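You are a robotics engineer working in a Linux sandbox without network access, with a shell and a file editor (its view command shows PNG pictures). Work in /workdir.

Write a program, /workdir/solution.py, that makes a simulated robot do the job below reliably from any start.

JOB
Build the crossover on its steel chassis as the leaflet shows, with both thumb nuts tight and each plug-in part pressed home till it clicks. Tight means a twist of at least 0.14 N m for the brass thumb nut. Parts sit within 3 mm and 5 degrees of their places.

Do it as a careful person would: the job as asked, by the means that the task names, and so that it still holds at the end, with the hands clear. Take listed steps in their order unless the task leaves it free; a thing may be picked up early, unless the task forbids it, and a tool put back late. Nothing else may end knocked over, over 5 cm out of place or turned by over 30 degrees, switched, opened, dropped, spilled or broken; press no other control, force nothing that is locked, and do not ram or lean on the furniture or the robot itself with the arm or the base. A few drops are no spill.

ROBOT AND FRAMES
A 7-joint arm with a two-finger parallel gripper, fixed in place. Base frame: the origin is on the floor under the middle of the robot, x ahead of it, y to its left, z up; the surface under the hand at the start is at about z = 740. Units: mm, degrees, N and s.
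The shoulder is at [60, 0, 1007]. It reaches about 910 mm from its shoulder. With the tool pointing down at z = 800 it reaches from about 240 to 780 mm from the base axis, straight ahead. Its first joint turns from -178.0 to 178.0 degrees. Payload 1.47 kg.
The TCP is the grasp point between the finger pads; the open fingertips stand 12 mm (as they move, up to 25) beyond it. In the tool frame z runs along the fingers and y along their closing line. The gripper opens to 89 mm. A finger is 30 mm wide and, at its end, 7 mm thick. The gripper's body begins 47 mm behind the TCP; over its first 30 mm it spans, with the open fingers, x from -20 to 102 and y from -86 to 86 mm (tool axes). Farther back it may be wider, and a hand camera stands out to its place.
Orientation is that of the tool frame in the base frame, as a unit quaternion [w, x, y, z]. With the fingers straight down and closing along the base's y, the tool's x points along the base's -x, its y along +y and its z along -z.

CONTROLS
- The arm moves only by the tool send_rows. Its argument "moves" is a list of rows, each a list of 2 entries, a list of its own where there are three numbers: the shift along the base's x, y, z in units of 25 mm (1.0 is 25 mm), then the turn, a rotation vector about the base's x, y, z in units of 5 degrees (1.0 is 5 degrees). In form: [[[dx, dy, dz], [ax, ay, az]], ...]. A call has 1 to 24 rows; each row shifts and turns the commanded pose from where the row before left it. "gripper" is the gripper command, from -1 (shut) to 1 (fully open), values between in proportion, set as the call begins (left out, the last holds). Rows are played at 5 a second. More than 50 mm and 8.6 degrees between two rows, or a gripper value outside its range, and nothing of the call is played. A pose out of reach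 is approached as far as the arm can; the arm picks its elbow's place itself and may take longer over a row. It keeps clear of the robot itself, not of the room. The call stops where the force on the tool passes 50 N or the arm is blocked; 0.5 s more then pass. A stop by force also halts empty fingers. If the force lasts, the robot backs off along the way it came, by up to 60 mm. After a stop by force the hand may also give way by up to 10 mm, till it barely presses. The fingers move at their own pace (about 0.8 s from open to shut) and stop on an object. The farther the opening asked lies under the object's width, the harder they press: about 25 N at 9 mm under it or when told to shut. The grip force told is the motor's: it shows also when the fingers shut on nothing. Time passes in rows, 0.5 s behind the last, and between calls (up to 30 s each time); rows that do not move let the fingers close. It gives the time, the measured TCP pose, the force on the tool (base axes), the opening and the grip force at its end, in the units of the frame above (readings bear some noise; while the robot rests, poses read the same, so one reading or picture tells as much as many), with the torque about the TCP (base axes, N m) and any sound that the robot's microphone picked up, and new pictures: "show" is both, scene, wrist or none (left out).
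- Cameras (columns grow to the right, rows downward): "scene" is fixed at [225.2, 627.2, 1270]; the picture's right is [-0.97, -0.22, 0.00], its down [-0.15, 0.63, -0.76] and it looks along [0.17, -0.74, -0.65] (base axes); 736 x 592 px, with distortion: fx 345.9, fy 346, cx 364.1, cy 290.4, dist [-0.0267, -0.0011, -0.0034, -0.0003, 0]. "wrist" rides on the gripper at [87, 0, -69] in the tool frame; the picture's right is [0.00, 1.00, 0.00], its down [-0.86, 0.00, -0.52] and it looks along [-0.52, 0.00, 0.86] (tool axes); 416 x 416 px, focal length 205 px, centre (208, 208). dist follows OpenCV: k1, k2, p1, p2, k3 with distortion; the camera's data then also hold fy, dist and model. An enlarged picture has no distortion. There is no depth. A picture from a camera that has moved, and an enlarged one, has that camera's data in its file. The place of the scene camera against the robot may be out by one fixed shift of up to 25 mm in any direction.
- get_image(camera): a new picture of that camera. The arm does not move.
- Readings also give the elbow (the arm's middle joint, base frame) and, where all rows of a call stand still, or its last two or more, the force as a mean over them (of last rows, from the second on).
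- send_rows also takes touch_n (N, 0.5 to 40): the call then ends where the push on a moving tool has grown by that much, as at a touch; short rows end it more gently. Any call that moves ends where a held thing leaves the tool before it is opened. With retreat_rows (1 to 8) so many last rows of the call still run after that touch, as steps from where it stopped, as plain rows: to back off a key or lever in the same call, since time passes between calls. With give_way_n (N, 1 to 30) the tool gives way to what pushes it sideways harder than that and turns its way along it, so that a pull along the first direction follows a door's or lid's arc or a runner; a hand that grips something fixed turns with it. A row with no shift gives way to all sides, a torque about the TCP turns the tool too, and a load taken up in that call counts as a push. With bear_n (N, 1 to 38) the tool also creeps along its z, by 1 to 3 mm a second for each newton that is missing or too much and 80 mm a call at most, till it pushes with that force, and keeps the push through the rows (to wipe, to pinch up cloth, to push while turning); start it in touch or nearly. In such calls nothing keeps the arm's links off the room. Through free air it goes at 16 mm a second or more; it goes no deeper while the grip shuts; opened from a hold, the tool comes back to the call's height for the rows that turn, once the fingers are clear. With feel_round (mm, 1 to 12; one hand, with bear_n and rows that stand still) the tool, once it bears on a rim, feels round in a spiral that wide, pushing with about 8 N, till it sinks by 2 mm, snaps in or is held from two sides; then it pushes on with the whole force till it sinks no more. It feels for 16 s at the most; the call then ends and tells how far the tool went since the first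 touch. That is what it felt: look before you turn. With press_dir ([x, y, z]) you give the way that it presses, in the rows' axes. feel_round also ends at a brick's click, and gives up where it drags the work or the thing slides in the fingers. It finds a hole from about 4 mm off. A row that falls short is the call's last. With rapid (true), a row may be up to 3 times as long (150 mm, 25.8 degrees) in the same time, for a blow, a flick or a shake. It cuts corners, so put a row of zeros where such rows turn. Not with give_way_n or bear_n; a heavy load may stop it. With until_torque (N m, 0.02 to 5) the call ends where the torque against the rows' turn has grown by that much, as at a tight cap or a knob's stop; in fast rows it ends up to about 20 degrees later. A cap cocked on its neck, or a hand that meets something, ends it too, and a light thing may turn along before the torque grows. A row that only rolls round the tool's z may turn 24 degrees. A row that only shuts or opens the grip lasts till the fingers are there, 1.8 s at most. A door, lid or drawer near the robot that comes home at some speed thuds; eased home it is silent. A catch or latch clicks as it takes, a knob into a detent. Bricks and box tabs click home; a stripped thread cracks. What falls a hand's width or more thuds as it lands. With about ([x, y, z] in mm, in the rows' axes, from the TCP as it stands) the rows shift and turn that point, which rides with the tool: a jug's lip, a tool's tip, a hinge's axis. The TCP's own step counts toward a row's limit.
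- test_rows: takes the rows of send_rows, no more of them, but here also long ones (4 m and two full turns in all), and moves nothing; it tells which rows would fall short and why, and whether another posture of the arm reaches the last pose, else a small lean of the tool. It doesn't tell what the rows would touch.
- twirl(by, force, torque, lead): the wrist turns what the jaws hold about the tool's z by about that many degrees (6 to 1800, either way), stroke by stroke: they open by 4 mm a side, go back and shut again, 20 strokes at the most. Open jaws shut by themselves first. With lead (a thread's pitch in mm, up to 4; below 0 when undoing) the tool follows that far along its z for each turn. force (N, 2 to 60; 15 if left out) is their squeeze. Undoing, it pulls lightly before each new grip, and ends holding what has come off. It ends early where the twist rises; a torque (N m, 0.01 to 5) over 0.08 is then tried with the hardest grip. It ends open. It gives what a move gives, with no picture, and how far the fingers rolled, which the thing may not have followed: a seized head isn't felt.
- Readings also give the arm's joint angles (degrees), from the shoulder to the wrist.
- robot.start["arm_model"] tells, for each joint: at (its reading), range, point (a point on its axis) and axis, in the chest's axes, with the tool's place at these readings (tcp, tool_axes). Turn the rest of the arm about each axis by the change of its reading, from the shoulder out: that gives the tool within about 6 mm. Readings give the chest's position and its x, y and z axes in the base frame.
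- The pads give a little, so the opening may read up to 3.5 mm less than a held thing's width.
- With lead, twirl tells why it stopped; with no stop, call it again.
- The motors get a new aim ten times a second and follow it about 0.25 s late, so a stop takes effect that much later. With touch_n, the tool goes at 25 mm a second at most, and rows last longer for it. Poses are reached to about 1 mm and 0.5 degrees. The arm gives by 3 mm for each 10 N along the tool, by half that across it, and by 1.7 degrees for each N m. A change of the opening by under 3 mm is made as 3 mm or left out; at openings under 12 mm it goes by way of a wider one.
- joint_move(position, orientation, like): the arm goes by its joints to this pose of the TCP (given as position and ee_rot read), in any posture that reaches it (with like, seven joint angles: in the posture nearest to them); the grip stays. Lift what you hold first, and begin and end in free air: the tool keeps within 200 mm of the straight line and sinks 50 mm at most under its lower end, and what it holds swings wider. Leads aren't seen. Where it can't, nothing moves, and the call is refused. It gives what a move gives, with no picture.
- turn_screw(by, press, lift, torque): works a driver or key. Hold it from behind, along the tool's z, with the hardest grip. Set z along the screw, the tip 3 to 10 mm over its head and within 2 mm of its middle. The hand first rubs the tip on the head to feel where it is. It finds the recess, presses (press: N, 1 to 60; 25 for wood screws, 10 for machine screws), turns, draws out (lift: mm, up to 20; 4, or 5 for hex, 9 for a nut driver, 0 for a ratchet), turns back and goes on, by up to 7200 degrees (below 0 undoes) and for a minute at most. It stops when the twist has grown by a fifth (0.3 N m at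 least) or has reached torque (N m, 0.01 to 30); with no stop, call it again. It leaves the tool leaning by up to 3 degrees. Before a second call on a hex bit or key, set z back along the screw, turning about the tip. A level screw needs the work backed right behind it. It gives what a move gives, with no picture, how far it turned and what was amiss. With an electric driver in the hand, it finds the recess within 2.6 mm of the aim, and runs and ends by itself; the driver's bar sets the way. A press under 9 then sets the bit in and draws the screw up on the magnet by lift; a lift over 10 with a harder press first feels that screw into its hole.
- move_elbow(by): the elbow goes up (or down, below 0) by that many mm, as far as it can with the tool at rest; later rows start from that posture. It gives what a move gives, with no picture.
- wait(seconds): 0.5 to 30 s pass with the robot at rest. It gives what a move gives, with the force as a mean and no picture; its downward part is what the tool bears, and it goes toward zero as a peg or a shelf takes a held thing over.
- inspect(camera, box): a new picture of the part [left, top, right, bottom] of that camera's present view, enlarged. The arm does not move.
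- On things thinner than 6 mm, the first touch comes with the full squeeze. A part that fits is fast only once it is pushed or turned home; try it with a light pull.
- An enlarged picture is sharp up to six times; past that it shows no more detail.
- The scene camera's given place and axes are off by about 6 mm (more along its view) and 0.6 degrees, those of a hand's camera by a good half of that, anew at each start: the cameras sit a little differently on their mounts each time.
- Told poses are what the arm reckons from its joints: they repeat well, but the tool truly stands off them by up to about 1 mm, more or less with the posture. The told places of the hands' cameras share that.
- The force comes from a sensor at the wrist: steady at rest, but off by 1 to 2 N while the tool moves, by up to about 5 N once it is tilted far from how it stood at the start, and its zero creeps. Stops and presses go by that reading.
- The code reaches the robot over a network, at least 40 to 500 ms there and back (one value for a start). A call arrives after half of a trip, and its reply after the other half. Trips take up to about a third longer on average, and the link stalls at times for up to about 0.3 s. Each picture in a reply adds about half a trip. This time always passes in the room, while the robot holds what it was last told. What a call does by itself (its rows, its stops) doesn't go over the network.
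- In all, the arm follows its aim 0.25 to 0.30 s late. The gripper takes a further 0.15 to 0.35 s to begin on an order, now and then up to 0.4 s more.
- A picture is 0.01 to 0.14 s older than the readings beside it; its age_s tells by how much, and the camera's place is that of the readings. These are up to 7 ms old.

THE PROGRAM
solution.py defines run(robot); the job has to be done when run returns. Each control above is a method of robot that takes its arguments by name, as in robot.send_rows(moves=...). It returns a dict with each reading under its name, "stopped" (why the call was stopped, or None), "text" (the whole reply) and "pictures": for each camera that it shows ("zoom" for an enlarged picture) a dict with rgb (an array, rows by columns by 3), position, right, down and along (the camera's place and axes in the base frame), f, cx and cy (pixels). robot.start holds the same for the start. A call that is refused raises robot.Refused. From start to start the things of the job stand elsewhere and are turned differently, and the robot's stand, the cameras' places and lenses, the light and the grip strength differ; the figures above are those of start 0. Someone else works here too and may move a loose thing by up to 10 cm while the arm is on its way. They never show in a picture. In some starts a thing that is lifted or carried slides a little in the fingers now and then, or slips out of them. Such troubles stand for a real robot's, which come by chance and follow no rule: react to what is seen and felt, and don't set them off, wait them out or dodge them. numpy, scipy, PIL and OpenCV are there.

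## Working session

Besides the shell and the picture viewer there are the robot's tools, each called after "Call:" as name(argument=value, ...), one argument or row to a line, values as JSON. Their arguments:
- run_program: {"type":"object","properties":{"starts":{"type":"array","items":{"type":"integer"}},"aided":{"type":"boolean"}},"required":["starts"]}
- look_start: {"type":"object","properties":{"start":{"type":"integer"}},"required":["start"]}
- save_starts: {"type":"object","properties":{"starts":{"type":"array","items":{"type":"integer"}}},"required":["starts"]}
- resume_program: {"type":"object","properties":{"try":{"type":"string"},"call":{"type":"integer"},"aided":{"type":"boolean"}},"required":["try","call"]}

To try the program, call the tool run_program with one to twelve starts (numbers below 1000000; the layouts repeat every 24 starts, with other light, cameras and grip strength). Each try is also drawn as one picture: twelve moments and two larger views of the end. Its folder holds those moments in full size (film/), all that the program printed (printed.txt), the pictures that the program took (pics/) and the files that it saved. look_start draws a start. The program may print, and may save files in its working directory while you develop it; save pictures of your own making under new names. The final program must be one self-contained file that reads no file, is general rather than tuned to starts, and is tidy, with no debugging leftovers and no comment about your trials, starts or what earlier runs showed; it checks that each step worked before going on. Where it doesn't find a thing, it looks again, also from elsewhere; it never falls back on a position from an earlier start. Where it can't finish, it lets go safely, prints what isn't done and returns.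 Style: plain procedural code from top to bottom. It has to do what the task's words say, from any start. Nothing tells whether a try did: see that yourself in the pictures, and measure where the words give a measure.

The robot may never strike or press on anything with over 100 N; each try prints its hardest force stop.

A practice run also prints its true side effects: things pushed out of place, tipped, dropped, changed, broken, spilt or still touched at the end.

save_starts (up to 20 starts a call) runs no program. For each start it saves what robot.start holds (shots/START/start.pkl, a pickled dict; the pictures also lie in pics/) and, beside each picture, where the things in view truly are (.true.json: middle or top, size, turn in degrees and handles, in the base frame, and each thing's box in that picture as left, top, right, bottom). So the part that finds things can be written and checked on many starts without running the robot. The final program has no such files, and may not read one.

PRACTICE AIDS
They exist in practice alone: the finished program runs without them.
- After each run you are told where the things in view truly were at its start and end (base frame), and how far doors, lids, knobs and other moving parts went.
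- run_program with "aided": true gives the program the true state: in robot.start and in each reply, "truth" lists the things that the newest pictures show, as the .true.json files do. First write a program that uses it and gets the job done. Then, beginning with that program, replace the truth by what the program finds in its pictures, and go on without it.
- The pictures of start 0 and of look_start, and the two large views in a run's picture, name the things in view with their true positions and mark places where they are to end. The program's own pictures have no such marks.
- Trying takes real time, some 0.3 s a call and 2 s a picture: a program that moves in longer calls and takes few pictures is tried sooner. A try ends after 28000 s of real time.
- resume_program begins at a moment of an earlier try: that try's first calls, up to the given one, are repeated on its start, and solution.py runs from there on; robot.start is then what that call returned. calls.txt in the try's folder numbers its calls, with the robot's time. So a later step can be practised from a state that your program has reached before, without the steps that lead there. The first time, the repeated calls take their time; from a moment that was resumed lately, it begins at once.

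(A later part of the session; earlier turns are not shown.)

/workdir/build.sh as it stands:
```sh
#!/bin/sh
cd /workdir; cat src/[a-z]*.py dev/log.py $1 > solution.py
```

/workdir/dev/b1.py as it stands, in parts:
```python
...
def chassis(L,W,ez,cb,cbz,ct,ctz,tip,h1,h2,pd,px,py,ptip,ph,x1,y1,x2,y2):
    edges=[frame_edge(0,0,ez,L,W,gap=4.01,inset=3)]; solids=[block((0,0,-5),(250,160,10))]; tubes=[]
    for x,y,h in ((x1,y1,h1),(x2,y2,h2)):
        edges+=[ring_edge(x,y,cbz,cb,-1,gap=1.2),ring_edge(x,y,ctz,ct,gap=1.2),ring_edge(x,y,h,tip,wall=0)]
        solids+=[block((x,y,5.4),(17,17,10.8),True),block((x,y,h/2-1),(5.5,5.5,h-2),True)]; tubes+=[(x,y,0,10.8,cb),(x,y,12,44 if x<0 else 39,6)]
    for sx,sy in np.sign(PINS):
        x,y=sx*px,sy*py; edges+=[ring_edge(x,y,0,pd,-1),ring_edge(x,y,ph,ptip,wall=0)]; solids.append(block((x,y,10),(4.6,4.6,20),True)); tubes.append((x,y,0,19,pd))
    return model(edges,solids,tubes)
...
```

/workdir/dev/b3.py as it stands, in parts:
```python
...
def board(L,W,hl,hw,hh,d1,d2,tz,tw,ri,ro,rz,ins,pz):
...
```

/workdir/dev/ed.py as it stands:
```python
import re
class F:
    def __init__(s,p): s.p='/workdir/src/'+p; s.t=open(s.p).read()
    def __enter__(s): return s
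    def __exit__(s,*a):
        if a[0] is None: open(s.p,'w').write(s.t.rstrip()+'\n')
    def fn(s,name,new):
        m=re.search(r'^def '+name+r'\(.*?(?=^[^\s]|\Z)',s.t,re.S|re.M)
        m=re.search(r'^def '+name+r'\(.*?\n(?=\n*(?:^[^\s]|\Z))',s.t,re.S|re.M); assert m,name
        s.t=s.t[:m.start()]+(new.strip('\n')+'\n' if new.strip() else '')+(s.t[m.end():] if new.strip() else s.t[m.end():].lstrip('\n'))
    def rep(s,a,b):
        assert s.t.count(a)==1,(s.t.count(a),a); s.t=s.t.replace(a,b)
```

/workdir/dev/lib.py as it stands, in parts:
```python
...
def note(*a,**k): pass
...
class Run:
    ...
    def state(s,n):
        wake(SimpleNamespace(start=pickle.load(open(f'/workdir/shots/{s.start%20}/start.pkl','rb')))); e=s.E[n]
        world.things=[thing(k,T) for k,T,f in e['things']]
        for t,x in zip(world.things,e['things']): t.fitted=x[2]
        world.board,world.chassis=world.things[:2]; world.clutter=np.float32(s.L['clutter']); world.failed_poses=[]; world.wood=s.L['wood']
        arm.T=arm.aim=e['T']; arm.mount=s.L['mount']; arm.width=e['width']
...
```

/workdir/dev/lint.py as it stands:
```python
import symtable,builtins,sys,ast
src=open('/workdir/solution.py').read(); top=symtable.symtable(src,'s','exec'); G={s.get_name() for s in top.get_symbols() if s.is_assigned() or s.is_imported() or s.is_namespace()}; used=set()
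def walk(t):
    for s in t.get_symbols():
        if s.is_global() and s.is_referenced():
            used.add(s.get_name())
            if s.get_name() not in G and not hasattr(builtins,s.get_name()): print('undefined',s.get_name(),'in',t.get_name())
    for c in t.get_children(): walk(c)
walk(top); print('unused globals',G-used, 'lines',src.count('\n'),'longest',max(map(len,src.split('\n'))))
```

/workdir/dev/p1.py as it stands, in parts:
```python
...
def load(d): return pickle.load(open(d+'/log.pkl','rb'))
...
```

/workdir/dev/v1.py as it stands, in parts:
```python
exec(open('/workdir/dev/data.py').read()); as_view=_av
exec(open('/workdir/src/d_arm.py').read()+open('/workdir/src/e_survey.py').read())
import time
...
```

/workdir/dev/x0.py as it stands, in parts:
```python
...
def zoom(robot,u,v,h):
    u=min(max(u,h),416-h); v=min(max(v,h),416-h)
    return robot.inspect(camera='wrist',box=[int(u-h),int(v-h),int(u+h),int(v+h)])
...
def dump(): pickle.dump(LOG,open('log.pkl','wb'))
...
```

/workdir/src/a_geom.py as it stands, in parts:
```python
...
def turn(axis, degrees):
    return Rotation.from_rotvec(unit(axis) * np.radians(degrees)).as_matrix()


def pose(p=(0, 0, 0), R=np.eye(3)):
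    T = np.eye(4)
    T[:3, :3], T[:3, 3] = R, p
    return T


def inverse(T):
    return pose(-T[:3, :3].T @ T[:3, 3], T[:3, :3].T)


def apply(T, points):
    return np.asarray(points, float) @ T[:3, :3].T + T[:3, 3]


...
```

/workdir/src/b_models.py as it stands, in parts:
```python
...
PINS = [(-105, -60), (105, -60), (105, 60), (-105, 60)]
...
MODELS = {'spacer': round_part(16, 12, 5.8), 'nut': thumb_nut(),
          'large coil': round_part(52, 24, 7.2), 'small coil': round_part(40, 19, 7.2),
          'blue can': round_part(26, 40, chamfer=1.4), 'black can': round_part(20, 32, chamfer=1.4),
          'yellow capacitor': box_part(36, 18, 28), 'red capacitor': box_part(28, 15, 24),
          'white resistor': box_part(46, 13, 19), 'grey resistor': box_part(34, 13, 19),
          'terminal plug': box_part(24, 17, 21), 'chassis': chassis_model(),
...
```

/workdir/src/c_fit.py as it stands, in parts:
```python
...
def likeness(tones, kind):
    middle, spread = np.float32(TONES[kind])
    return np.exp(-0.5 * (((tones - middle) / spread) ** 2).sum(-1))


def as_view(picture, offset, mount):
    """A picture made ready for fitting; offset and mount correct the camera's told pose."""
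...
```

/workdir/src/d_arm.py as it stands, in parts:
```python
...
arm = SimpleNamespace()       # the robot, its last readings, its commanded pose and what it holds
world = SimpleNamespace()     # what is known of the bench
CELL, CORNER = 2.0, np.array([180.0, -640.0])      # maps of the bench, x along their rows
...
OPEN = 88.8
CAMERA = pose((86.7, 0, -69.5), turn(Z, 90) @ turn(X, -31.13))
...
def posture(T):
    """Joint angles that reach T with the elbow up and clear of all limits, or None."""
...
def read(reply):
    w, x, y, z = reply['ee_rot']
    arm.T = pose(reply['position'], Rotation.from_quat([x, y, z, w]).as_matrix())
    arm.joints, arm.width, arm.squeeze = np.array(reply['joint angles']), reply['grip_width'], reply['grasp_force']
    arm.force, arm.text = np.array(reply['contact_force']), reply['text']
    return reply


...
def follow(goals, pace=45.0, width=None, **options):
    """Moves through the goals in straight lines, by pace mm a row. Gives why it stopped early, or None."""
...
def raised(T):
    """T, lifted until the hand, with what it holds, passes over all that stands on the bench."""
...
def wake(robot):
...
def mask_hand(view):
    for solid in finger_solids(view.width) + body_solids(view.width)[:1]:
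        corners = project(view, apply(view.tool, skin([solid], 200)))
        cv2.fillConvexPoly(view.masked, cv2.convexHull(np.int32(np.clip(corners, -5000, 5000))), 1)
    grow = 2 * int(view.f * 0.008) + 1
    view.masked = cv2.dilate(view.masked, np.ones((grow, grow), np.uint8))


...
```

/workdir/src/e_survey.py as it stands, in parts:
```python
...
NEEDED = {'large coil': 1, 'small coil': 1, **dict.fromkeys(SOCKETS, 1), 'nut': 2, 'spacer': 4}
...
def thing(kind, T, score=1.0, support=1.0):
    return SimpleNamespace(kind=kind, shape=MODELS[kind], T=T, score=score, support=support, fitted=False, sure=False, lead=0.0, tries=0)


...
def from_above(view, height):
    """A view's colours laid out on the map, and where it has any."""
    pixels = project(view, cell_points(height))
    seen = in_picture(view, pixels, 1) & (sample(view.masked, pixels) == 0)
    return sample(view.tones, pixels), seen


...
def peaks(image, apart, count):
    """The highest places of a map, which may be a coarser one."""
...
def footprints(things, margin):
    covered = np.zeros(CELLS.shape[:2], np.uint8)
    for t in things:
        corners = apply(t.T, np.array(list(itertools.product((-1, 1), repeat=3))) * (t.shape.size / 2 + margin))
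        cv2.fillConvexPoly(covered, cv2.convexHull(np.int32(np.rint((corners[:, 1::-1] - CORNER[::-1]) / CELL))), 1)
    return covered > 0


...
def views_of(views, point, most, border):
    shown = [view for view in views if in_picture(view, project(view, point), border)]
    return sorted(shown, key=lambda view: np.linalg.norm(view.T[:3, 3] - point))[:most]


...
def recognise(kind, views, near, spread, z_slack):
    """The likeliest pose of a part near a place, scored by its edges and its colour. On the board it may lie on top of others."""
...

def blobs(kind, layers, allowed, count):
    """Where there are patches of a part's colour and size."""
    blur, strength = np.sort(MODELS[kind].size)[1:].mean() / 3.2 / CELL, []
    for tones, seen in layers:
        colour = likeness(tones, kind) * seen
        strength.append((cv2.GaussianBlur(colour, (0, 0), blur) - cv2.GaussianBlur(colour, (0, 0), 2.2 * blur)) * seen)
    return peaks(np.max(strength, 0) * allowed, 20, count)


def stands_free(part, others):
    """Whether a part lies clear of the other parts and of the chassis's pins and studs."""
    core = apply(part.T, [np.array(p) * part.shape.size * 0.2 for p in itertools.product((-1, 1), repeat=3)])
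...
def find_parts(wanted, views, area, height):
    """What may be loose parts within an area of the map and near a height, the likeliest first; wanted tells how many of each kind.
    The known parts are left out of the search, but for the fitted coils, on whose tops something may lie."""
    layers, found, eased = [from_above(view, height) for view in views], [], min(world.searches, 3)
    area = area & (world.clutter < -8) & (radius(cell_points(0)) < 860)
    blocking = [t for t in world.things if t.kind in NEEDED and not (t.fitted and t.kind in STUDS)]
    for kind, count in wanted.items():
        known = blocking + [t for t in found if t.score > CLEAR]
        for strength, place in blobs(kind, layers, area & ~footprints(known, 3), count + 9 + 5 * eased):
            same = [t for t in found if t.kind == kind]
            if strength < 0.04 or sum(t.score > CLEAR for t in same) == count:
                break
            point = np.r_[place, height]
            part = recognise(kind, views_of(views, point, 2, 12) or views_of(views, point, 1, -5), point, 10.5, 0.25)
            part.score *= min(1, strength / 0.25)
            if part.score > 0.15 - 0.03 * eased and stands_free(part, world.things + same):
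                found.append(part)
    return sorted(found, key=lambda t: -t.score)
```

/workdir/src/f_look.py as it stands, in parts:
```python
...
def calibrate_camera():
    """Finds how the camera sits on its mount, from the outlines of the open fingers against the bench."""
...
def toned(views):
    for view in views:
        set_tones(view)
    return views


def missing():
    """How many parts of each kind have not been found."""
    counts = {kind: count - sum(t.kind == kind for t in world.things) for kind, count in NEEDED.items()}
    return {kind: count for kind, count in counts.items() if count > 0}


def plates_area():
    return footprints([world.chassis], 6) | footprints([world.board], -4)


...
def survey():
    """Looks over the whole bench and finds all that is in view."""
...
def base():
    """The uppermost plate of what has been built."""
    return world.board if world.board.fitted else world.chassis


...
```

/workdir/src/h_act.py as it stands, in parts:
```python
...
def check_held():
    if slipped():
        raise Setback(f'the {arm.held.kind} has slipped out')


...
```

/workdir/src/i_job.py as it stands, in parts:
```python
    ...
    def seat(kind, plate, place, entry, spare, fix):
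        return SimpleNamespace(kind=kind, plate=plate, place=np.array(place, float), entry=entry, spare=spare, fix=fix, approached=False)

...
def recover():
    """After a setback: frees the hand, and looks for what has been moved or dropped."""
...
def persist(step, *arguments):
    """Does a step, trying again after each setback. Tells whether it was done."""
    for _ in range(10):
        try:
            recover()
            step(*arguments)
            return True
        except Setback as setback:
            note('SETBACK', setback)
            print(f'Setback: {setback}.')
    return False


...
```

View /tmp/m.png

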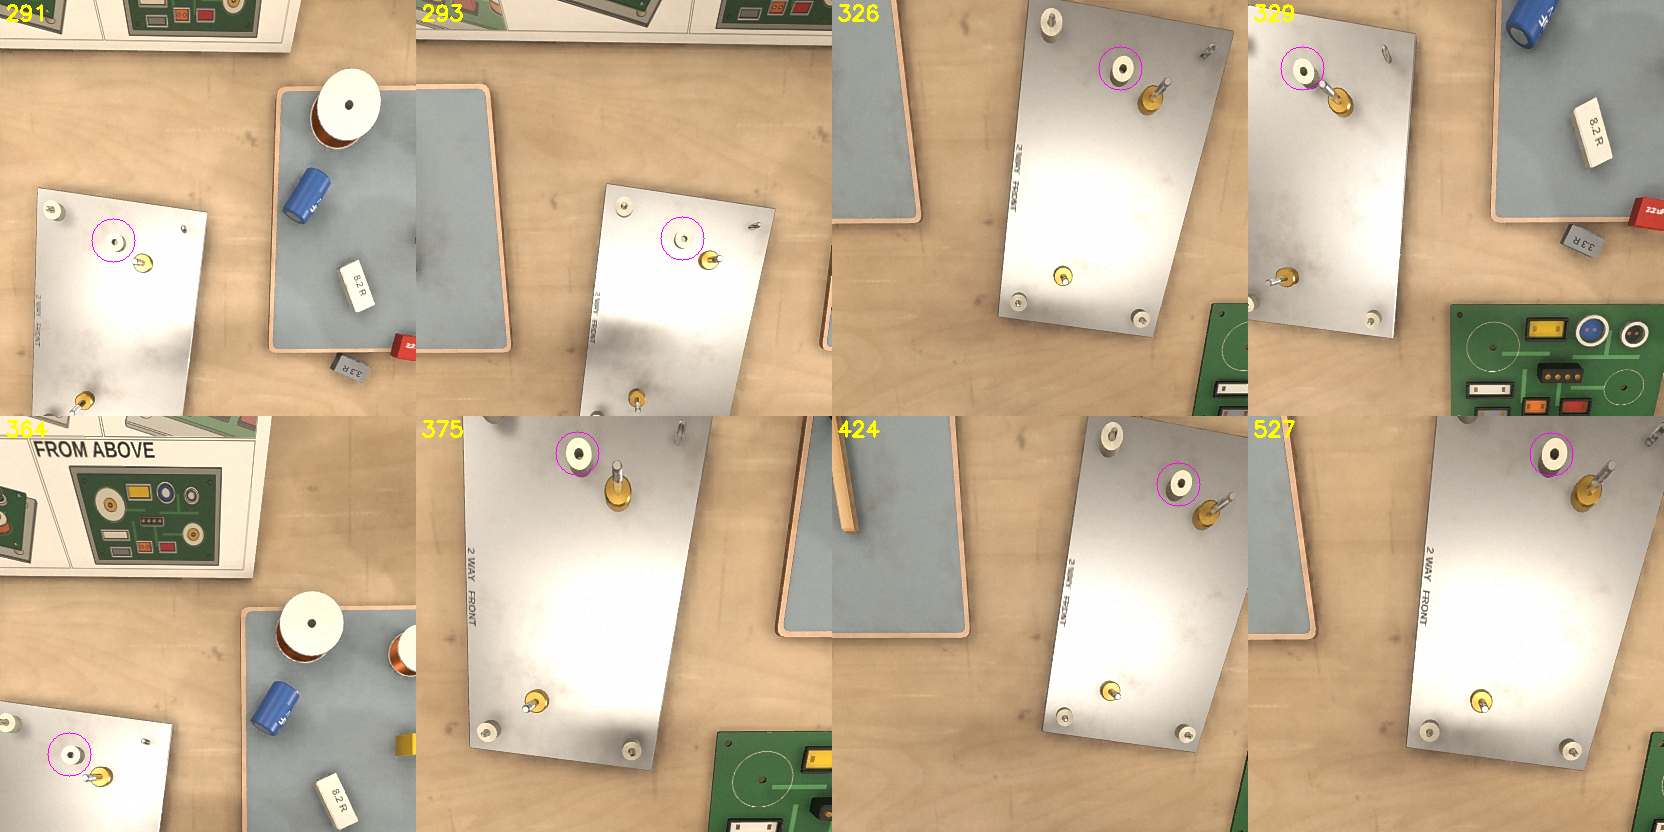

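Call:
save_starts(
  starts=[210],
)

```text
shots/210: start.pkl, pics/000_scene.true.json, pics/000_wrist.true.json
```

```bash
cd /workdir && cat > dev/replay.py <<'E'
exec(open('/workdir/dev/lib.py').read())
import json,os
class Pics:
    def __init__(s,name):
        s.d=f'/workdir/runs/{name}/pics/'; s.ns=sorted(int(os.path.basename(f).split('_')[0]) for f in glob.glob(s.d+'*zoom.json'))
        wake(SimpleNamespace(start=pickle.load(open(f'/workdir/shots/{name.split("start")[1]}/start.pkl','rb'))))
    def view(s,n,width=OPEN):
        j=json.load(open(s.d+f'{n:03d}_zoom.json')); j['rgb']=cv2.imread(s.d+f'{n:03d}_zoom.png')[...,::-1]; j['position']=np.array(j['position'])
        v=as_view(j,arm.offset,arm.mount); v.tool,v.width=v.told@inverse(CAMERA),width; mask_hand(v); return v
    def begin(s):
        global travel,snap,snap_at,gather
        it=iter(s.ns); keep=travel,snap,snap_at,gather; g=gather
        travel=lambda *a,**k:None; snap=snap_at=lambda *a:s.view(next(it)); gather=lambda views,area,trusted:g(views,area,0.3)
        calibrate_camera(); survey(); travel,snap,snap_at,gather=keep
E
cat > /tmp/t3.py <<'E'
exec(open('/workdir/dev/replay.py').read())
P=Pics('027_start210'); P.begin()
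for t in world.things: print(t.kind,round(t.score,2),t.T[:3,3])
pickle.dump(dict(things=[(t.kind,t.T) for t in world.things],mount=arm.mount,wood=world.wood,clutter=world.clutter),open('/tmp/w210.pkl','wb'))
print(P.ns)
for n in P.ns:
    j=json.load(open(P.d+f'{n:03d}_zoom.json'))
    if abs(j['f']-356)<2: print(n,end=' ')
E
OMP_NUM_THREADS=1 python3 /tmp/t3.py
```

```text
board 0.3 [508.14 476.03 760.36]
chassis 0.23 [598.6  219.03 750.47]
parts mat 0.3 [664.66 -59.07 747.8 ]
board rest 0.34 [664.67 510.63 747.76]
grey resistor 0.61 [528.08 -25.37 746.6 ]
terminal plug 0.58 [ 551.   -133.    759.14]
red capacitor 0.58 [550.72 -79.95 755.71]
spacer 0.51 [481.57 635.2  748.37]
white resistor 0.5 [610.67 -19.27 756.97]
yellow capacitor 0.48 [659.   -94.28 761.92]
large coil 0.48 [759.54   4.99 760.39]
nut 0.45 [ 657.95 -195.66  746.39]
blue can 0.43 [691.39  33.3  761.09]
small coil 0.42 [741.3  -89.02 757.69]
black can 0.39 [ 607.42 -121.19  757.99]
nut 0.31 [ 756.44 -193.55  750.71]
[3, 4, 7, 8, 10, 11, 13, 16, 18, 20, 23, 25, 27, 30, 32, 34, 37, 40, 42, 44, 47, 49, 51, 54, 56, 59, 61, 64, 66, 79, 81, 84, 86, 92, 108, 110, 115, 123, 126, 127, 137, 139, 141, 146, 160, 162, 167, 174, 176, 177, 187, 190, 192, 197, 210, 212, 214, 216, 218, 221, 223, 225, 229, 247, 249, 253, 261, 263, 264, 270, 272, 275, 279, 291, 293, 295, 297, 299, 301, 303, 306, 308, 310, 312, 314, 316, 318, 320, 322, 324, 326, 329, 331, 333, 335, 337, 339, 341, 343, 345, 348, 350, 352, 354, 356, 358, 360, 362, 364, 366, 368, 370, 373, 375, 377, 379, 381, 384, 386, 388, 390, 393, 395, 397, 399, 401, 403, 405, 407, 409, 411, 413, 415, 418, 420, 422, 424, 426, 428, 430, 432, 434, 436, 438, 440, 443, 445, 447, 449, 451, 453, 455, 457, 459, 461, 463, 465, 467, 470, 472, 474, 476, 478, 480, 482, 484, 486, 488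, 490, 492, 494, 496, 498, 500, 502, 504, 506, 508, 511, 513, 515, 517, 519, 521, 523, 525, 527, 529, 531, 533, 535, 539, 541, 543, 545, 547, 549, 551, 553, 555, 557, 559, 561, 563, 565, 567, 570, 572, 574, 576, 578, 580, 582, 584, 586, 588, 590, 592, 594, 599, 607, 609, 611, 613, 617, 626, 628, 630, 632, 634, 636, 638, 640, 642, 644, 646, 648, 650, 652, 656, 665, 667, 669, 671, 675]
13 16 18 20 23 25 27 30 32 34 37 210 212 291 293 312 314 316 318 320 322 324 326 329 331 333 335 358 360 362 364 366 368 370 373 375 377 379 381 409 411 413 415 418 420 422 424 426 428 430 432 443 445 513 515 517 519 521 523 525 527 529 531 533 535 563 565 567 570 572 574 576 578 580 582 584 586 634 636 
```

```bash
cd /workdir && cat > /tmp/t4.py <<'E'
exec(open('/workdir/dev/replay.py').read())
P=Pics('027_start210'); W=pickle.load(open('/tmp/w210.pkl','rb')); arm.mount=W['mount']; world.wood=W['wood']; world.clutter=W['clutter']
world.things=[thing(k,T) for k,T in W['things'] if k!='spacer']; world.board,world.chassis=world.things[:2]; world.chassis.fitted=True
world.board.T=pose((398,-16,744),turn(Z,-90)); world.chassis.T=pose((569,218,750.5),turn(Z,172))
for x,y in PINS:
    T=world.chassis.T@pose((x,y,6))
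    if np.linalg.norm(T[:2,3]-(665,143))>20: t=thing('spacer',T); t.fitted=True; world.things.append(t)
print(missing())
sets={'round':[210,212],'round2':[291,293],'e0':[312,314,316,318,320,322,324,326,329,331,333,335],'e1':[358,360,362,364,366,368,370,373,375,377,379,381],'e2':[409,411,413,415,418,420,422,424,426,428,430,432]}
target=np.array([654,208.]); ims=[]
for name,ns in sets.items():
    views=toned([P.view(n) for n in ns]); layers=[from_above(v,770.5) for v in views]
    area=plates_area()&~footprints([t for t in world.things if t.kind in NEEDED],3)
    b=blobs('spacer',layers,area,25); print(name,[(i,round(s,2)) for i,(s,p) in enumerate(b) if np.linalg.norm(p-target)<16],[round(s,2) for s,p in b[:12]])
    pt=np.r_[target,770.5]; vs=views_of(views,pt,2,12)
    if vs:
        r=recognise('spacer',vs,pt,10.5,0.25); print('   ',round(r.score,2),round(r.support,2),r.T[:3,3],r.T[:3,2])
    t=time.time(); print('   ',[(round(p.score,2),p.T[:3,3]) for p in find_parts(missing(),views,plates_area(),770.5)],time.time()-t)
E
OMP_NUM_THREADS=1 python3 /tmp/t4.py
```

```text
{'spacer': 1}
round [] [0.17, 0.17, 0.16, 0.16, 0.16, 0.16, 0.15, 0.15, 0.13, 0.13, 0.13, 0.1]
    [(np.float64(0.23), array([465.51, 307.36, 759.74])), (np.float64(0.2), array([453.32, 222.07, 758.99])), (np.float64(0.18), array([479.75, 307.35, 759.  ])), (np.float64(0.18), array([641.01, 285.14, 758.99])), (np.float64(0.18), array([547.88, 298.01, 759.  ])), (np.float64(0.15), array([524.56, 301.23, 759.  ]))] 1.8754901885986328
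round2 [(23, 0.09)] [0.25, 0.2, 0.19, 0.18, 0.17, 0.17, 0.16, 0.16, 0.16, 0.15, 0.15, 0.14]
    0.48 0.56 [653.31 208.63 755.97] [0.05 0.01 1.  ]
    [(np.float64(0.31), array([674.41, 136.59, 758.99])), (np.float64(0.27), array([489.09, 302.41, 758.  ])), (np.float64(0.17), array([494.96, 153.53, 758.  ]))] 2.43064546585083
e0 [] [0.34, 0.28, 0.26, 0.24, 0.24, 0.19, 0.19, 0.18, 0.18, 0.18, 0.17, 0.17]
    0.51 0.6 [653.56 208.68 758.33] [-0.01 -0.    1.  ]
    [(np.float64(0.32), array([376.74,  64.86, 753.  ])), (np.float64(0.3), array([376.89,  42.58, 753.77])), (np.float64(0.16), array([568.65, 290.7 , 758.99])), (np.float64(0.15), array([551.42, 294.22, 758.97]))] 3.7421181201934814
e1 [] [0.28, 0.27, 0.26, 0.24, 0.24, 0.24, 0.23, 0.23, 0.22, 0.21, 0.21, 0.2]
    0.46 0.59 [653.07 208.88 758.37] [-0.01  0.01  1.  ]
    [(np.float64(0.53), array([377.32,  40.51, 753.  ])), (np.float64(0.27), array([379.19,  70.82, 753.81])), (np.float64(0.24), array([675.04, 136.5 , 758.98])), (np.float64(0.16), array([601.61, 286.7 , 758.99]))] 2.498049259185791
e2 [(20, 0.15)] [0.27, 0.24, 0.24, 0.23, 0.23, 0.23, 0.21, 0.21, 0.2, 0.19, 0.18, 0.18]
    0.4 0.49 [652.7  208.09 758.37] [-0.01 -0.01  1.  ]
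    [(np.float64(0.31), array([377.04,  65.82, 753.77])), (np.float64(0.26), array([488.76, 303.83, 758.  ])), (np.float64(0.25), array([582.05, 141.92, 759.  ])), (np.float64(0.23), array([376.93,  43.61, 753.77])), (np.float64(0.18), array([468.41, 302.02, 757.95]))] 3.3394224643707275
```

```bash
cd /workdir && sed -n '/^STUDS/,/^# Colours/p' src/b_models.py | head -95; cat > /tmp/t5.py <<'E'
exec(open('/tmp/t4.py').read().split("for name,ns in sets")[0])
sets['e3']=[513,515,517,519,521,523,525,527,529,531,533,535]
for name,ns in list(sets.items())[1:]:
    views=toned([P.view(n) for n in ns]); layers=[from_above(v,770.5) for v in views]
    steel=footprints([world.chassis],-8); blur=np.sort(MODELS['spacer'].size)[1:].mean()/3.2/CELL
    D=[]
    for tones,seen in layers:
        g=tones[...,2]; d=np.abs(g-cv2.medianBlur(np.float32(g),5)) 
        d2=np.abs(g-cv2.GaussianBlur(g,(0,0),1.5))
        D.append([cv2.GaussianBlur(x*seen*steel,(0,0),blur)*seen for x in (d,d2)])
    D=np.array(D); n=np.maximum(sum(s.astype(int) for _,s in layers),1)
    area=steel&~footprints([t for t in world.things if t.kind in NEEDED],3)
    row=[]
    for m in (D[:,0].max(0),D[:,1].max(0),D[:,1].sum(0)/n):
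        b=peaks(np.float32(m*area),20,14); print(name,[(i,round(s,3),round(np.linalg.norm(p-target))) for i,(s,p) in enumerate(b) if np.linalg.norm(p-target)<16],[round(s,3) for s,p in b])
        row.append(cv2.resize(np.uint8(np.clip(m[130:260,380:480]*2500,0,255)),None,fx=2.5,fy=2.5)[::-1,::-1])
    ims.append(np.vstack(row))
cv2.imwrite('/tmp/m.png',np.hstack(ims))
E
OMP_NUM_THREADS=1 python3 /tmp/t5.py
```

```text
STUDS = {'large coil': (-70, 25, 48), 'small coil': (75, -22, 43)}     # place and height over the plate
SOCKETS = {'blue can': (30, 44), 'black can': (74, 40), 'yellow capacitor': (-16, 45), 'red capacitor': (24, -45),
           'white resistor': (-72, -24), 'grey resistor': (-68, -55), 'terminal plug': (-20, -45)}
PRINTED = ('yellow capacitor', 'red capacitor', 'white resistor', 'grey resistor')
MAT, PLATE, PIN, SPACER, BOARD, SOCKET = 8, 11, 22, 12, 4, 5      # heights
HANDLE = (44, 16, 20)      # the block in the middle of the board
PITCH, THREAD, TIGHT = 1.0, 6.1, 0.2      # a nut's lead, how far it runs down, and its torque in N m


def round_part(diameter, height, bore=0.0, chamfer=0.0):
    edges = [ring_edge(0, 0, up * (height - chamfer) / 2, diameter - chamfer / 3, up) for up in (-1, 1)]
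    if bore:
        edges += [ring_edge(0, 0, up * height / 2, bore, up, wall=0, gap=1.0) for up in (-1, 1)]
    size = np.array([diameter, diameter, height], float)
    return model(edges, [block((0, 0, 0), size, True)], [(0, 0, -height / 2, height / 2, diameter)],
                 size=size, is_round=True, grip=0)


def thumb_nut():
    """A knurled head on a short neck, which goes down."""
    edges = [ring_edge(0, 0, 6.5, 21.6), ring_edge(0, 0, -3.5, 21.6, -1), ring_edge(0, 0, -6.5, 14, -1)]
    edges += [ring_edge(0, 0, up * 6.5, 6.4, up, wall=0, gap=1.0) for up in (-1, 1)]
    solids = [block((0, 0, 1.5), (21.6, 21.6, 10), True), block((0, 0, -5), (14, 14, 3), True)]
    return model(edges, solids, [(0, 0, -3.5, 6.5, 21.6), (0, 0, -7, -3.5, 14)],
                 size=np.array([21.6, 21.6, 13]), is_round=True, grip=0)


def box_part(length, width, height):
    """Its foot is chamfered, so that it looks a little lower than it is."""
    size = np.array([length, width, height], float)
    return model(box_edges(length, width, height - 0.9), [block((0, 0, 0), size)], size=size, is_round=False, grip=0)


def chassis_model():
    """Its origin is the middle of the plate's upper face."""
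    edges = [frame_edge(0, 0, 0, 248, 158, gap=7, inset=3)]
    solids, tubes = [block((0, 0, -PLATE / 2), (250, 160, PLATE))], []
    for x, y, height in STUDS.values():
        edges += [ring_edge(x, y, 1.4, 18, -1, gap=1.2), ring_edge(x, y, SPACER - 1, 18, gap=1.2), ring_edge(x, y, height, 4, wall=0)]
        solids += [block((x, y, 5.4), (17.5, 17.5, 10.8), True), block((x, y, height / 2 - 0.5), (5.8, 5.8, height - 1), True)]
        tubes += [(x, y, 0, SPACER - 1, 18), (x, y, SPACER, height - 3, 6)]
    for x, y in PINS:
        edges += [ring_edge(x, y, 0, 5, -1), ring_edge(x, y, PIN, 2, wall=0)]
        solids.append(block((x, y, PIN / 2 - 0.5), (4.8, 4.8, PIN - 1), True))
        tubes.append((x, y, 0, PIN - 3, 5))
    return model(edges, solids, tubes, size=np.array([250, 160, PLATE]))


def board_model():
    """Its origin is the middle of the upper face."""
    edges = [frame_edge(0, 0, 0, 229.5, 139.7, wall=0, gap=5, inset=4), frame_edge(0, 0, HANDLE[2], 43.4, 15, wall=0, gap=4)]
    edges += [ring_edge(x, y, 0, 6.1, wall=0) for x, y in PINS]
    edges += [ring_edge(x, y, 0, 7, wall=0) for x, y, _ in STUDS.values()]
    tracks = [(-35, 18, 50, 4.2), (50, 14, 70, 4.2), (40, -22, 46, 4.2), (-35, -20, 4.2, 36), (4, -26, 4.2, 36), (50, 29, 4.2, 30)]
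    edges += [frame_edge(x, y, 0.2, length, width, wall=0, gap=4) for x, y, length, width in tracks]
    solids = [block((0, 0, -BOARD / 2), (230, 140, BOARD)), block((0, 0, HANDLE[2] / 2), HANDLE)]
    for name, (x, y) in SOCKETS.items():
        length, width, _ = MODELS[name].size
        if MODELS[name].is_round:
            edges += [ring_edge(x, y, SOCKET - 0.2, length + more, wall=0) for more in (0.5, 6.9)]
            continue
        edges.append(frame_edge(x, y, 0.5, length - 1.5, width - 1.5, wall=0))
        for side in (-1, 1):
            solids += [block((x, y + side * (width / 2 + 2), SOCKET / 2), (length + 7, 3, SOCKET)),
                       block((x + side * (length / 2 + 2), y, SOCKET / 2), (3, width, SOCKET))]
    return model(edges, solids, size=np.array([230, 140, BOARD]), is_round=False, grip=1)


def mat_model(length, width, sticks=()):
    """Its origin is the middle of the upper face, which is grey-blue inside a wooden rim."""
    edges = [frame_edge(0, 0, 0, length - 8, width - 8, wall=0, gap=5, inset=8)]
    edges += [frame_edge(x, 40, 12, 10, 160, wall=0, gap=5) for x in sticks]
    solids = [block((0, 0, -MAT / 2), (length, width, MAT))] + [block((x, 40, 6), (10, 160, 12)) for x in sticks]
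    return model(edges, solids, size=np.array([length, width, MAT]))


MODELS = {'spacer': round_part(16, 12, 5.8), 'nut': thumb_nut(),
          'large coil': round_part(52, 24, 7.2), 'small coil': round_part(40, 19, 7.2),
          'blue can': round_part(26, 40, chamfer=1.4), 'black can': round_part(20, 32, chamfer=1.4),
          'yellow capacitor': box_part(36, 18, 28), 'red capacitor': box_part(28, 15, 24),
          'white resistor': box_part(46, 13, 19), 'grey resistor': box_part(34, 13, 19),
          'terminal plug': box_part(24, 17, 21), 'chassis': chassis_model(),
          'parts mat': mat_model(240, 240), 'board rest': mat_model(260, 240, (-40, 40))}
MODELS['board'] = board_model()


# Colours against that of the bench's wood, as logarithms: red over green, green over blue, and
{'spacer': 1}
round2 [(2, 0.128, 4)] [0.175, 0.162, 0.128, 0.095, 0.085, 0.069, 0.053, 0.039, 0.034, 0.034, 0.034, 0.031, 0.025, 0.021]
round2 [(2, 0.118, 4)] [0.16, 0.146, 0.118, 0.084, 0.078, 0.075, 0.066, 0.064, 0.062, 0.054, 0.053, 0.045, 0.043, 0.04]
round2 [(2, 0.087, 2)] [0.114, 0.111, 0.087, 0.076, 0.063, 0.043, 0.04, 0.033, 0.033, 0.032, 0.032, 0.03, 0.027, 0.023]
e0 [(0, 0.259, 4)] [0.259, 0.156, 0.142, 0.137, 0.129, 0.106, 0.095, 0.089, 0.087, 0.073, 0.06, 0.051, 0.049, 0.049]
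e0 [(0, 0.253, 4)] [0.253, 0.14, 0.131, 0.13, 0.119, 0.109, 0.089, 0.085, 0.083, 0.075, 0.068, 0.06, 0.059, 0.057]
e0 [(0, 0.141, 4)] [0.141, 0.102, 0.085, 0.069, 0.067, 0.054, 0.052, 0.05, 0.048, 0.047, 0.033, 0.032, 0.029, 0.028]
e1 [(0, 0.267, 6)] [0.267, 0.193, 0.17, 0.14, 0.119, 0.11, 0.097, 0.097, 0.081, 0.077, 0.064, 0.063, 0.043, 0.037]
e1 [(0, 0.255, 6)] [0.255, 0.177, 0.159, 0.131, 0.11, 0.099, 0.09, 0.089, 0.085, 0.084, 0.077, 0.068, 0.06, 0.053]
e1 [(0, 0.156, 2)] [0.156, 0.124, 0.119, 0.089, 0.071, 0.063, 0.05, 0.04, 0.035, 0.035, 0.03, 0.029, 0.029, 0.029]
e2 [(0, 0.276, 6)] [0.276, 0.179, 0.156, 0.155, 0.115, 0.113, 0.102, 0.095, 0.088, 0.088, 0.085, 0.049, 0.049, 0.047]
e2 [(0, 0.27, 6)] [0.27, 0.165, 0.143, 0.139, 0.115, 0.1, 0.1, 0.091, 0.09, 0.087, 0.071, 0.06, 0.059, 0.051]
e2 [(0, 0.141, 3)] [0.141, 0.118, 0.091, 0.077, 0.076, 0.066, 0.058, 0.045, 0.041, 0.039, 0.034, 0.03, 0.028, 0.027]
e3 [(0, 0.292, 7)] [0.292, 0.178, 0.155, 0.144, 0.138, 0.133, 0.124, 0.107, 0.087, 0.078, 0.063, 0.06, 0.059, 0.055]
e3 [(0, 0.305, 7)] [0.305, 0.162, 0.147, 0.14, 0.124, 0.118, 0.109, 0.105, 0.079, 0.071, 0.071, 0.059, 0.057, 0.054]
e3 [(0, 0.167, 4)] [0.167, 0.162, 0.087, 0.079, 0.073, 0.072, 0.068, 0.058, 0.056, 0.054, 0.039, 0.033, 0.032, 0.032]
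```

View /tmp/m.png

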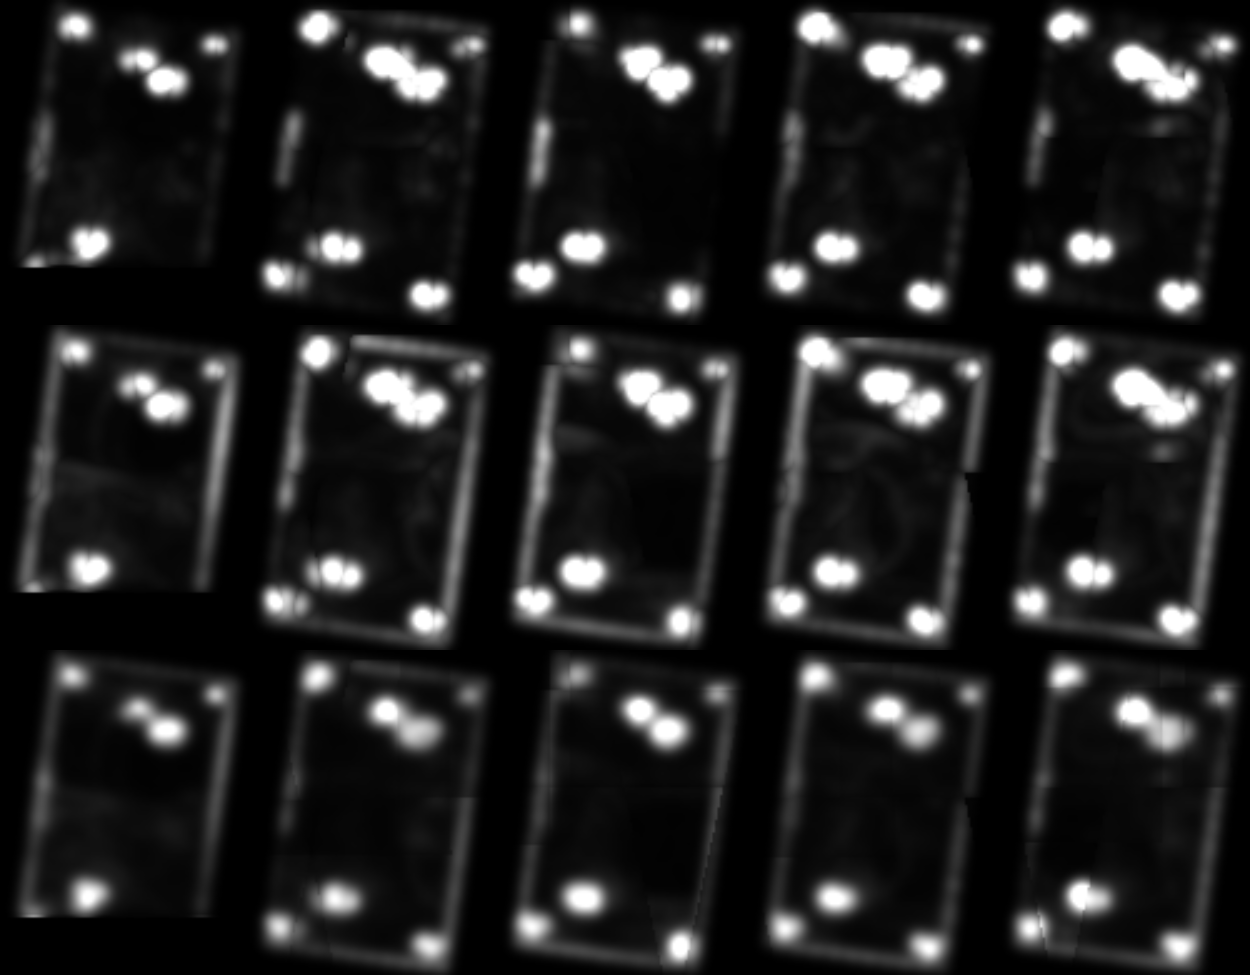

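```bash
cd /workdir && cp -r src /tmp/src_v2 && cat > /tmp/e.py <<'E'
import sys; sys.path.insert(0,'/workdir/dev')
from ed import F
with F('e_survey.py') as f:
    f.fn('blobs','''def blobs(kind, layers, allowed, count):
    """Where there are patches of a part's colour and size. On the bare chassis, which may shine white, any fine detail counts too."""
    blur, strength = np.sort(MODELS[kind].size)[1:].mean() / 3.2 / CELL, []
    steel = footprints([world.chassis], 6) & ~footprints([world.board], 6) & (not world.board.fitted)
    for tones, seen in layers:
        colour, light = likeness(tones, kind) * seen, np.float32(tones[..., 2])
        patch = cv2.GaussianBlur(colour, (0, 0), blur) - cv2.GaussianBlur(colour, (0, 0), 2.2 * blur)
        detail = cv2.GaussianBlur(np.abs(light - cv2.medianBlur(light, 5)) * seen, (0, 0), blur)
        strength.append(np.maximum(patch, 2.5 * detail * steel) * seen)
    return peaks(np.max(strength, 0) * allowed, 20, count)
''')
    f.rep("""            part.score *= min(1, strength / 0.25)
""","""            failures = sum(np.linalg.norm((T - part.T)[:2, 3]) < 15 for T in world.failed_poses)
            part.score *= min(1, strength / 0.25) * 0.6 ** failures
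""")
    f.rep("""    The known parts are left out of the search, but for the fitted coils, on whose tops something may lie.""",
          """    The known parts are left out of the search, but for the fitted coils, on whose tops something may lie.
    A find counts for less where grips have failed.""")
E
python3 /tmp/e.py; OMP_NUM_THREADS=1 python3 /tmp/t4.py; cat > /tmp/t6.py <<'E'
import glob,re,numpy as np
for f in sorted(glob.glob('/workdir/runs/02[0-6]*/trace.txt')):
    L=[l for l in open(f) if l.startswith('*')]; ch=None
    for l in L:
        m=re.match(r'\* (\d+) sight chassis \S+ \S+ \S+ \[([^\]]*)\] \[[^\]]*\] (\S+)',l)
        if m: ch=(np.array(m.group(2).split(),float),np.radians(float(m.group(3))))
        m=re.match(r'\* (\d+) examine spacer ([\d.]+) \[([^\]]*)\] \[([^\]]*)\]',l)
        if m and ch and float(m.group(2))>0.36:
            p=np.array(m.group(3).split(),float)-ch[0]; c,s=np.cos(ch[1]),np.sin(ch[1]); q=np.array([c*p[0]+s*p[1],-s*p[0]+c*p[1]])
            if abs(q[0])<132 and abs(q[1])<87: print(f.split('/')[3],l.strip()[:100],q.round())
E
python3 /tmp/t6.py | head -40
```

```text
{'spacer': 1}
round [] [0.43, 0.41, 0.3, 0.29, 0.21, 0.2, 0.19, 0.17, 0.17, 0.15, 0.15, 0.14]
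    [(np.float64(0.28), array([467.83, 309.27, 759.  ])), (np.float64(0.27), array([585.88, 292.69, 759.  ])), (np.float64(0.2), array([569.9 , 293.06, 758.  ])), (np.float64(0.2), array([453.32, 222.07, 758.99])), (np.float64(0.18), array([641.01, 285.14, 758.99]))] 1.5688602924346924
round2 [(2, 0.32)] [0.44, 0.41, 0.32, 0.25, 0.23, 0.21, 0.21, 0.2, 0.19, 0.19, 0.18, 0.17]
    0.48 0.56 [653.31 208.63 755.97] [0.05 0.01 1.  ]
    [(np.float64(0.48), array([653.31, 208.64, 755.97]))] 0.7955117225646973
e0 [(0, 0.65)] [0.65, 0.39, 0.38, 0.36, 0.34, 0.34, 0.32, 0.29, 0.28, 0.27, 0.26, 0.26]
    0.51 0.6 [653.56 208.68 758.33] [-0.01 -0.    1.  ]
    [(np.float64(0.51), array([653.54, 208.66, 758.33]))] 0.6512696743011475
e1 [(0, 0.67)] [0.67, 0.48, 0.42, 0.35, 0.32, 0.3, 0.28, 0.28, 0.27, 0.27, 0.26, 0.25]
    0.46 0.59 [653.07 208.88 758.37] [-0.01  0.01  1.  ]
    [(np.float64(0.46), array([653.07, 208.88, 758.37]))] 0.6290395259857178
e2 [(0, 0.69)] [0.69, 0.45, 0.39, 0.39, 0.34, 0.28, 0.28, 0.27, 0.26, 0.25, 0.24, 0.24]
    0.4 0.49 [652.7  208.09 758.37] [-0.01 -0.01  1.  ]
    [(np.float64(0.4), array([652.7 , 208.09, 758.37])), (np.float64(0.31), array([377.04,  65.82, 753.77])), (np.float64(0.18), array([592.85, 288.45, 758.99])), (np.float64(0.18), array([672.89, 132.13, 759.75])), (np.float64(0.17), array([563.38, 292.33, 759.01]))] 2.9563651084899902
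021_start106 * 246 examine spacer 0.48 [500.0 140.5 757.1] [-0.00 0.00 1.00] 0.58 pic[61, 62] [-105.   60.]
021_start106 * 250 examine spacer 0.53 [499.8 140.6 757.2] [0.01 -0.01 1.00] 0.64 pic[63, 64] [-105.   60.]
021_start108 * 198 examine spacer 0.63 [690.8 181.6 756.8] [-0.00 -0.00 1.00] 0.72 pic[46, 47] [-104.   60.]
021_start108 * 202 examine spacer 0.60 [690.9 181.6 756.6] [-0.00 -0.01 1.00] 0.70 pic[48, 49] [-104.   60.]
021_start110 * 176 examine spacer 0.38 [681.0 5.8 756.8] [-0.01 0.01 1.00] 0.45 pic[37, 38] [105.  59.]
021_start110 * 180 examine spacer 0.38 [680.7 6.0 756.5] [0.01 0.01 1.00] 0.44 pic[39, 40] [105.  58.]
021_start111 * 208 examine spacer 0.42 [565.0 65.4 758.3] [0.00 0.00 1.00] 0.51 pic[45, 46] [105. -59.]
021_start111 * 212 examine spacer 0.45 [564.7 65.6 757.4] [0.01 -0.01 1.00] 0.54 pic[47, 48] [105. -60.]
022_start112 * 112 examine spacer 0.48 [583.6 173.6 756.9] [0.00 -0.00 1.00] 0.67 pic[21, 22] [-105.  -60.]
022_start112 * 280 examine spacer 0.44 [699.7 -38.2 757.1] [-0.00 -0.00 1.00] 0.61 pic[60, 61] [104.  61.]
022_start113 * 248 examine spacer 0.54 [478.1 204.3 757.4] [0.01 0.01 1.00] 0.68 pic[46, 47] [-106.   61.]
022_start115 * 150 examine spacer 0.40 [729.0 78.3 755.9] [-0.00 0.00 1.00] 0.50 pic[22, 23] [-105.  -60.]
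022_start120 * 110 examine spacer 0.56 [508.8 48.4 757.3] [0.01 0.00 1.00] 0.69 pic[22, 23] [-105.  -59.]
022_start120 * 122 examine spacer 0.56 [508.7 48.7 756.8] [0.02 -0.00 1.00] 0.67 pic[28, 29] [-105.  -59.]
022_start120 * 158 examine spacer 0.57 [714.7 90.0 756.5] [0.00 0.00 1.00] 0.71 pic[36, 37] [105. -59.]
022_start120 * 257 examine spacer 0.43 [484.9 165.7 757.2] [0.01 0.00 1.00] 0.53 pic[62, 63] [-105.   61.]
022_start122 * 114 examine spacer 0.39 [681.3 119.8 756.7] [-0.05 0.01 1.00] 0.46 pic[24, 25] [104. -61.]
022_start122 * 184 examine spacer 0.59 [560.8 125.9 756.8] [0.00 -0.00 1.00] 0.70 pic[41, 42] [105.  60.]
022_start122 * 220 examine spacer 0.57 [551.5 -83.9 756.8] [0.00 -0.00 1.00] 0.70 pic[49, 50] [-105.   60.]
023_start127 * 232 examine spacer 0.48 [585.6 98.3 757.7] [0.01 -0.01 1.00] 0.63 pic[49, 50] [ 66. -52.]
023_start127 * 264 examine spacer 0.42 [585.8 98.2 758.0] [0.01 -0.01 1.00] 0.57 pic[65, 66] [ 66. -52.]
023_start131 * 189 examine spacer 0.49 [722.9 161.0 758.5] [0.01 -0.01 1.00] 0.58 pic[38, 39] [21. 60.]
023_start131 * 197 examine spacer 0.49 [722.8 161.1 758.1] [0.00 -0.01 1.00] 0.57 pic[42, 43] [21. 60.]
023_start132 * 163 examine spacer 0.43 [707.8 19.7 757.9] [-0.03 -0.01 1.00] 0.53 pic[44, 45] [58. 61.]
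023_start132 * 171 examine spacer 0.72 [707.6 19.7 757.5] [-0.00 -0.00 1.00] 0.88 pic[48, 49] [58. 61.]
026_start155 * 168 examine spacer 0.58 [629.9 45.7 757.2] [0.00 -0.00 1.00] 0.71 pic[37, 38] [105. -60.]
026_start155 * 245 examine spacer 0.65 [721.3 151.2 756.9] [-0.00 -0.00 1.00] 0.80 pic[54, 55] [27. 56.]
026_start155 * 253 examine spacer 0.58 [721.4 151.1 757.1] [-0.00 -0.00 1.00] 0.71 pic[58, 59] [27. 56.]
```

```bash
cd /workdir && cat > /tmp/t7.py <<'E'
exec(open('/workdir/dev/lib.py').read())
import re
new=blobs; ns_={}; exec(open('/tmp/src_v2/e_survey.py').read().split('def blobs')[1].split('def stands_free')[0].join(['def blobs_old','']),globals())
for name,n,truth in (('023_start127',232,(585.6,98.3)),('023_start131',189,(722.9,161)),('023_start132',163,(707.8,19.7)),('026_start155',245,(721.3,151.2)),('022_start120',158,(714.7,90)),('022_start113',248,(478,204))):
    R=Run(name); wide=[k for k in R.E if k<n and abs(R.E[k]['pic']['f']*1.0/R.E[min(k2 for k2 in R.E if k2>11)]['pic']['f']-1)<0.01]
    pairs=[(a,b) for a,b in zip(wide,wide[1:]) if a>45 and b-a<=3][-3:]
    for ns in pairs:
        R.state(ns[0]); views=[R.view(k) for k in ns]; pt=np.r_[truth,770]
        if not views_of(views,pt,2,0): continue
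        for nm,b in (('old',blobs_old),('new',new)):
            blobs=b; t=time.time(); ps=find_parts({'spacer':1},views,plates_area(),base().T[2,3]+20)
            print(name,ns,nm,[(round(float(p.score),2),int(np.linalg.norm(p.T[:2,3]-truth))) for p in ps],round(time.time()-t,1))
E
OMP_NUM_THREADS=1 python3 /tmp/t7.py
```

```text
023_start127 (226, 228) old [(0.62, 0)] 0.3
023_start127 (226, 228) new [(0.62, 0)] 0.5
023_start131 (183, 185) old [(0.55, 0)] 0.3
023_start131 (183, 185) new [(0.55, 0)] 0.3
023_start132 (157, 159) old [(0.4, 0), (0.16, 169)] 2.2
023_start132 (157, 159) new [(0.54, 0)] 0.3
026_start155 (162, 164) old [(0.57, 139)] 0.3
026_start155 (162, 164) new [(0.57, 139)] 0.5
026_start155 (239, 241) old [(0.48, 0)] 0.3
026_start155 (239, 241) new [(0.58, 0)] 0.3
022_start120 (152, 154) old [(0.56, 1)] 0.3
022_start120 (152, 154) new [(0.59, 1)] 0.3
022_start113 (242, 244) old [(0.6, 1), (0.31, 267)] 0.4
022_start113 (242, 244) new [(0.6, 1)] 0.5
```

```bash
cd /workdir && python3 - <<'E'
import sys; sys.path.insert(0,'/workdir/dev')
from ed import F
with F('i_job.py') as f:
    f.rep("    for _ in range(10):\n        try:\n            recover()","    for _ in range(14):\n        try:\n            recover()")
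E
cat > dev/inject7.py <<'E'
import random
rnd=random.SystemRandom(); DONE={}
_lu=line_up
def line_up(seat):
    key=(seat.kind,tuple(seat.place))
    if key not in DONE and seat.kind!='board':
        DONE[key]=1
        if rnd.random()<(0.3 if seat.kind=='spacer' else 0.16):
            spot=apply(world.chassis.T,(rnd.uniform(-115,115),rnd.uniform(-72,72),30))
            T=arm.aim.copy(); T[:3,3]=spot; T=raised(T)
            if posture(T) is not None:
                travel(T); note('INJECT drop',arm.held.kind,(arm.T@arm.hold)[:3,3]); print('practice drop',arm.held.kind)
                follow([arm.aim],width=arm.gripped+6); follow([arm.aim],width=0); check_held()
    return _lu(seat)
E
./build.sh dev/inject7.py && python3 dev/lint.py
```

```text
unused globals set() lines 2057 longest 284
```

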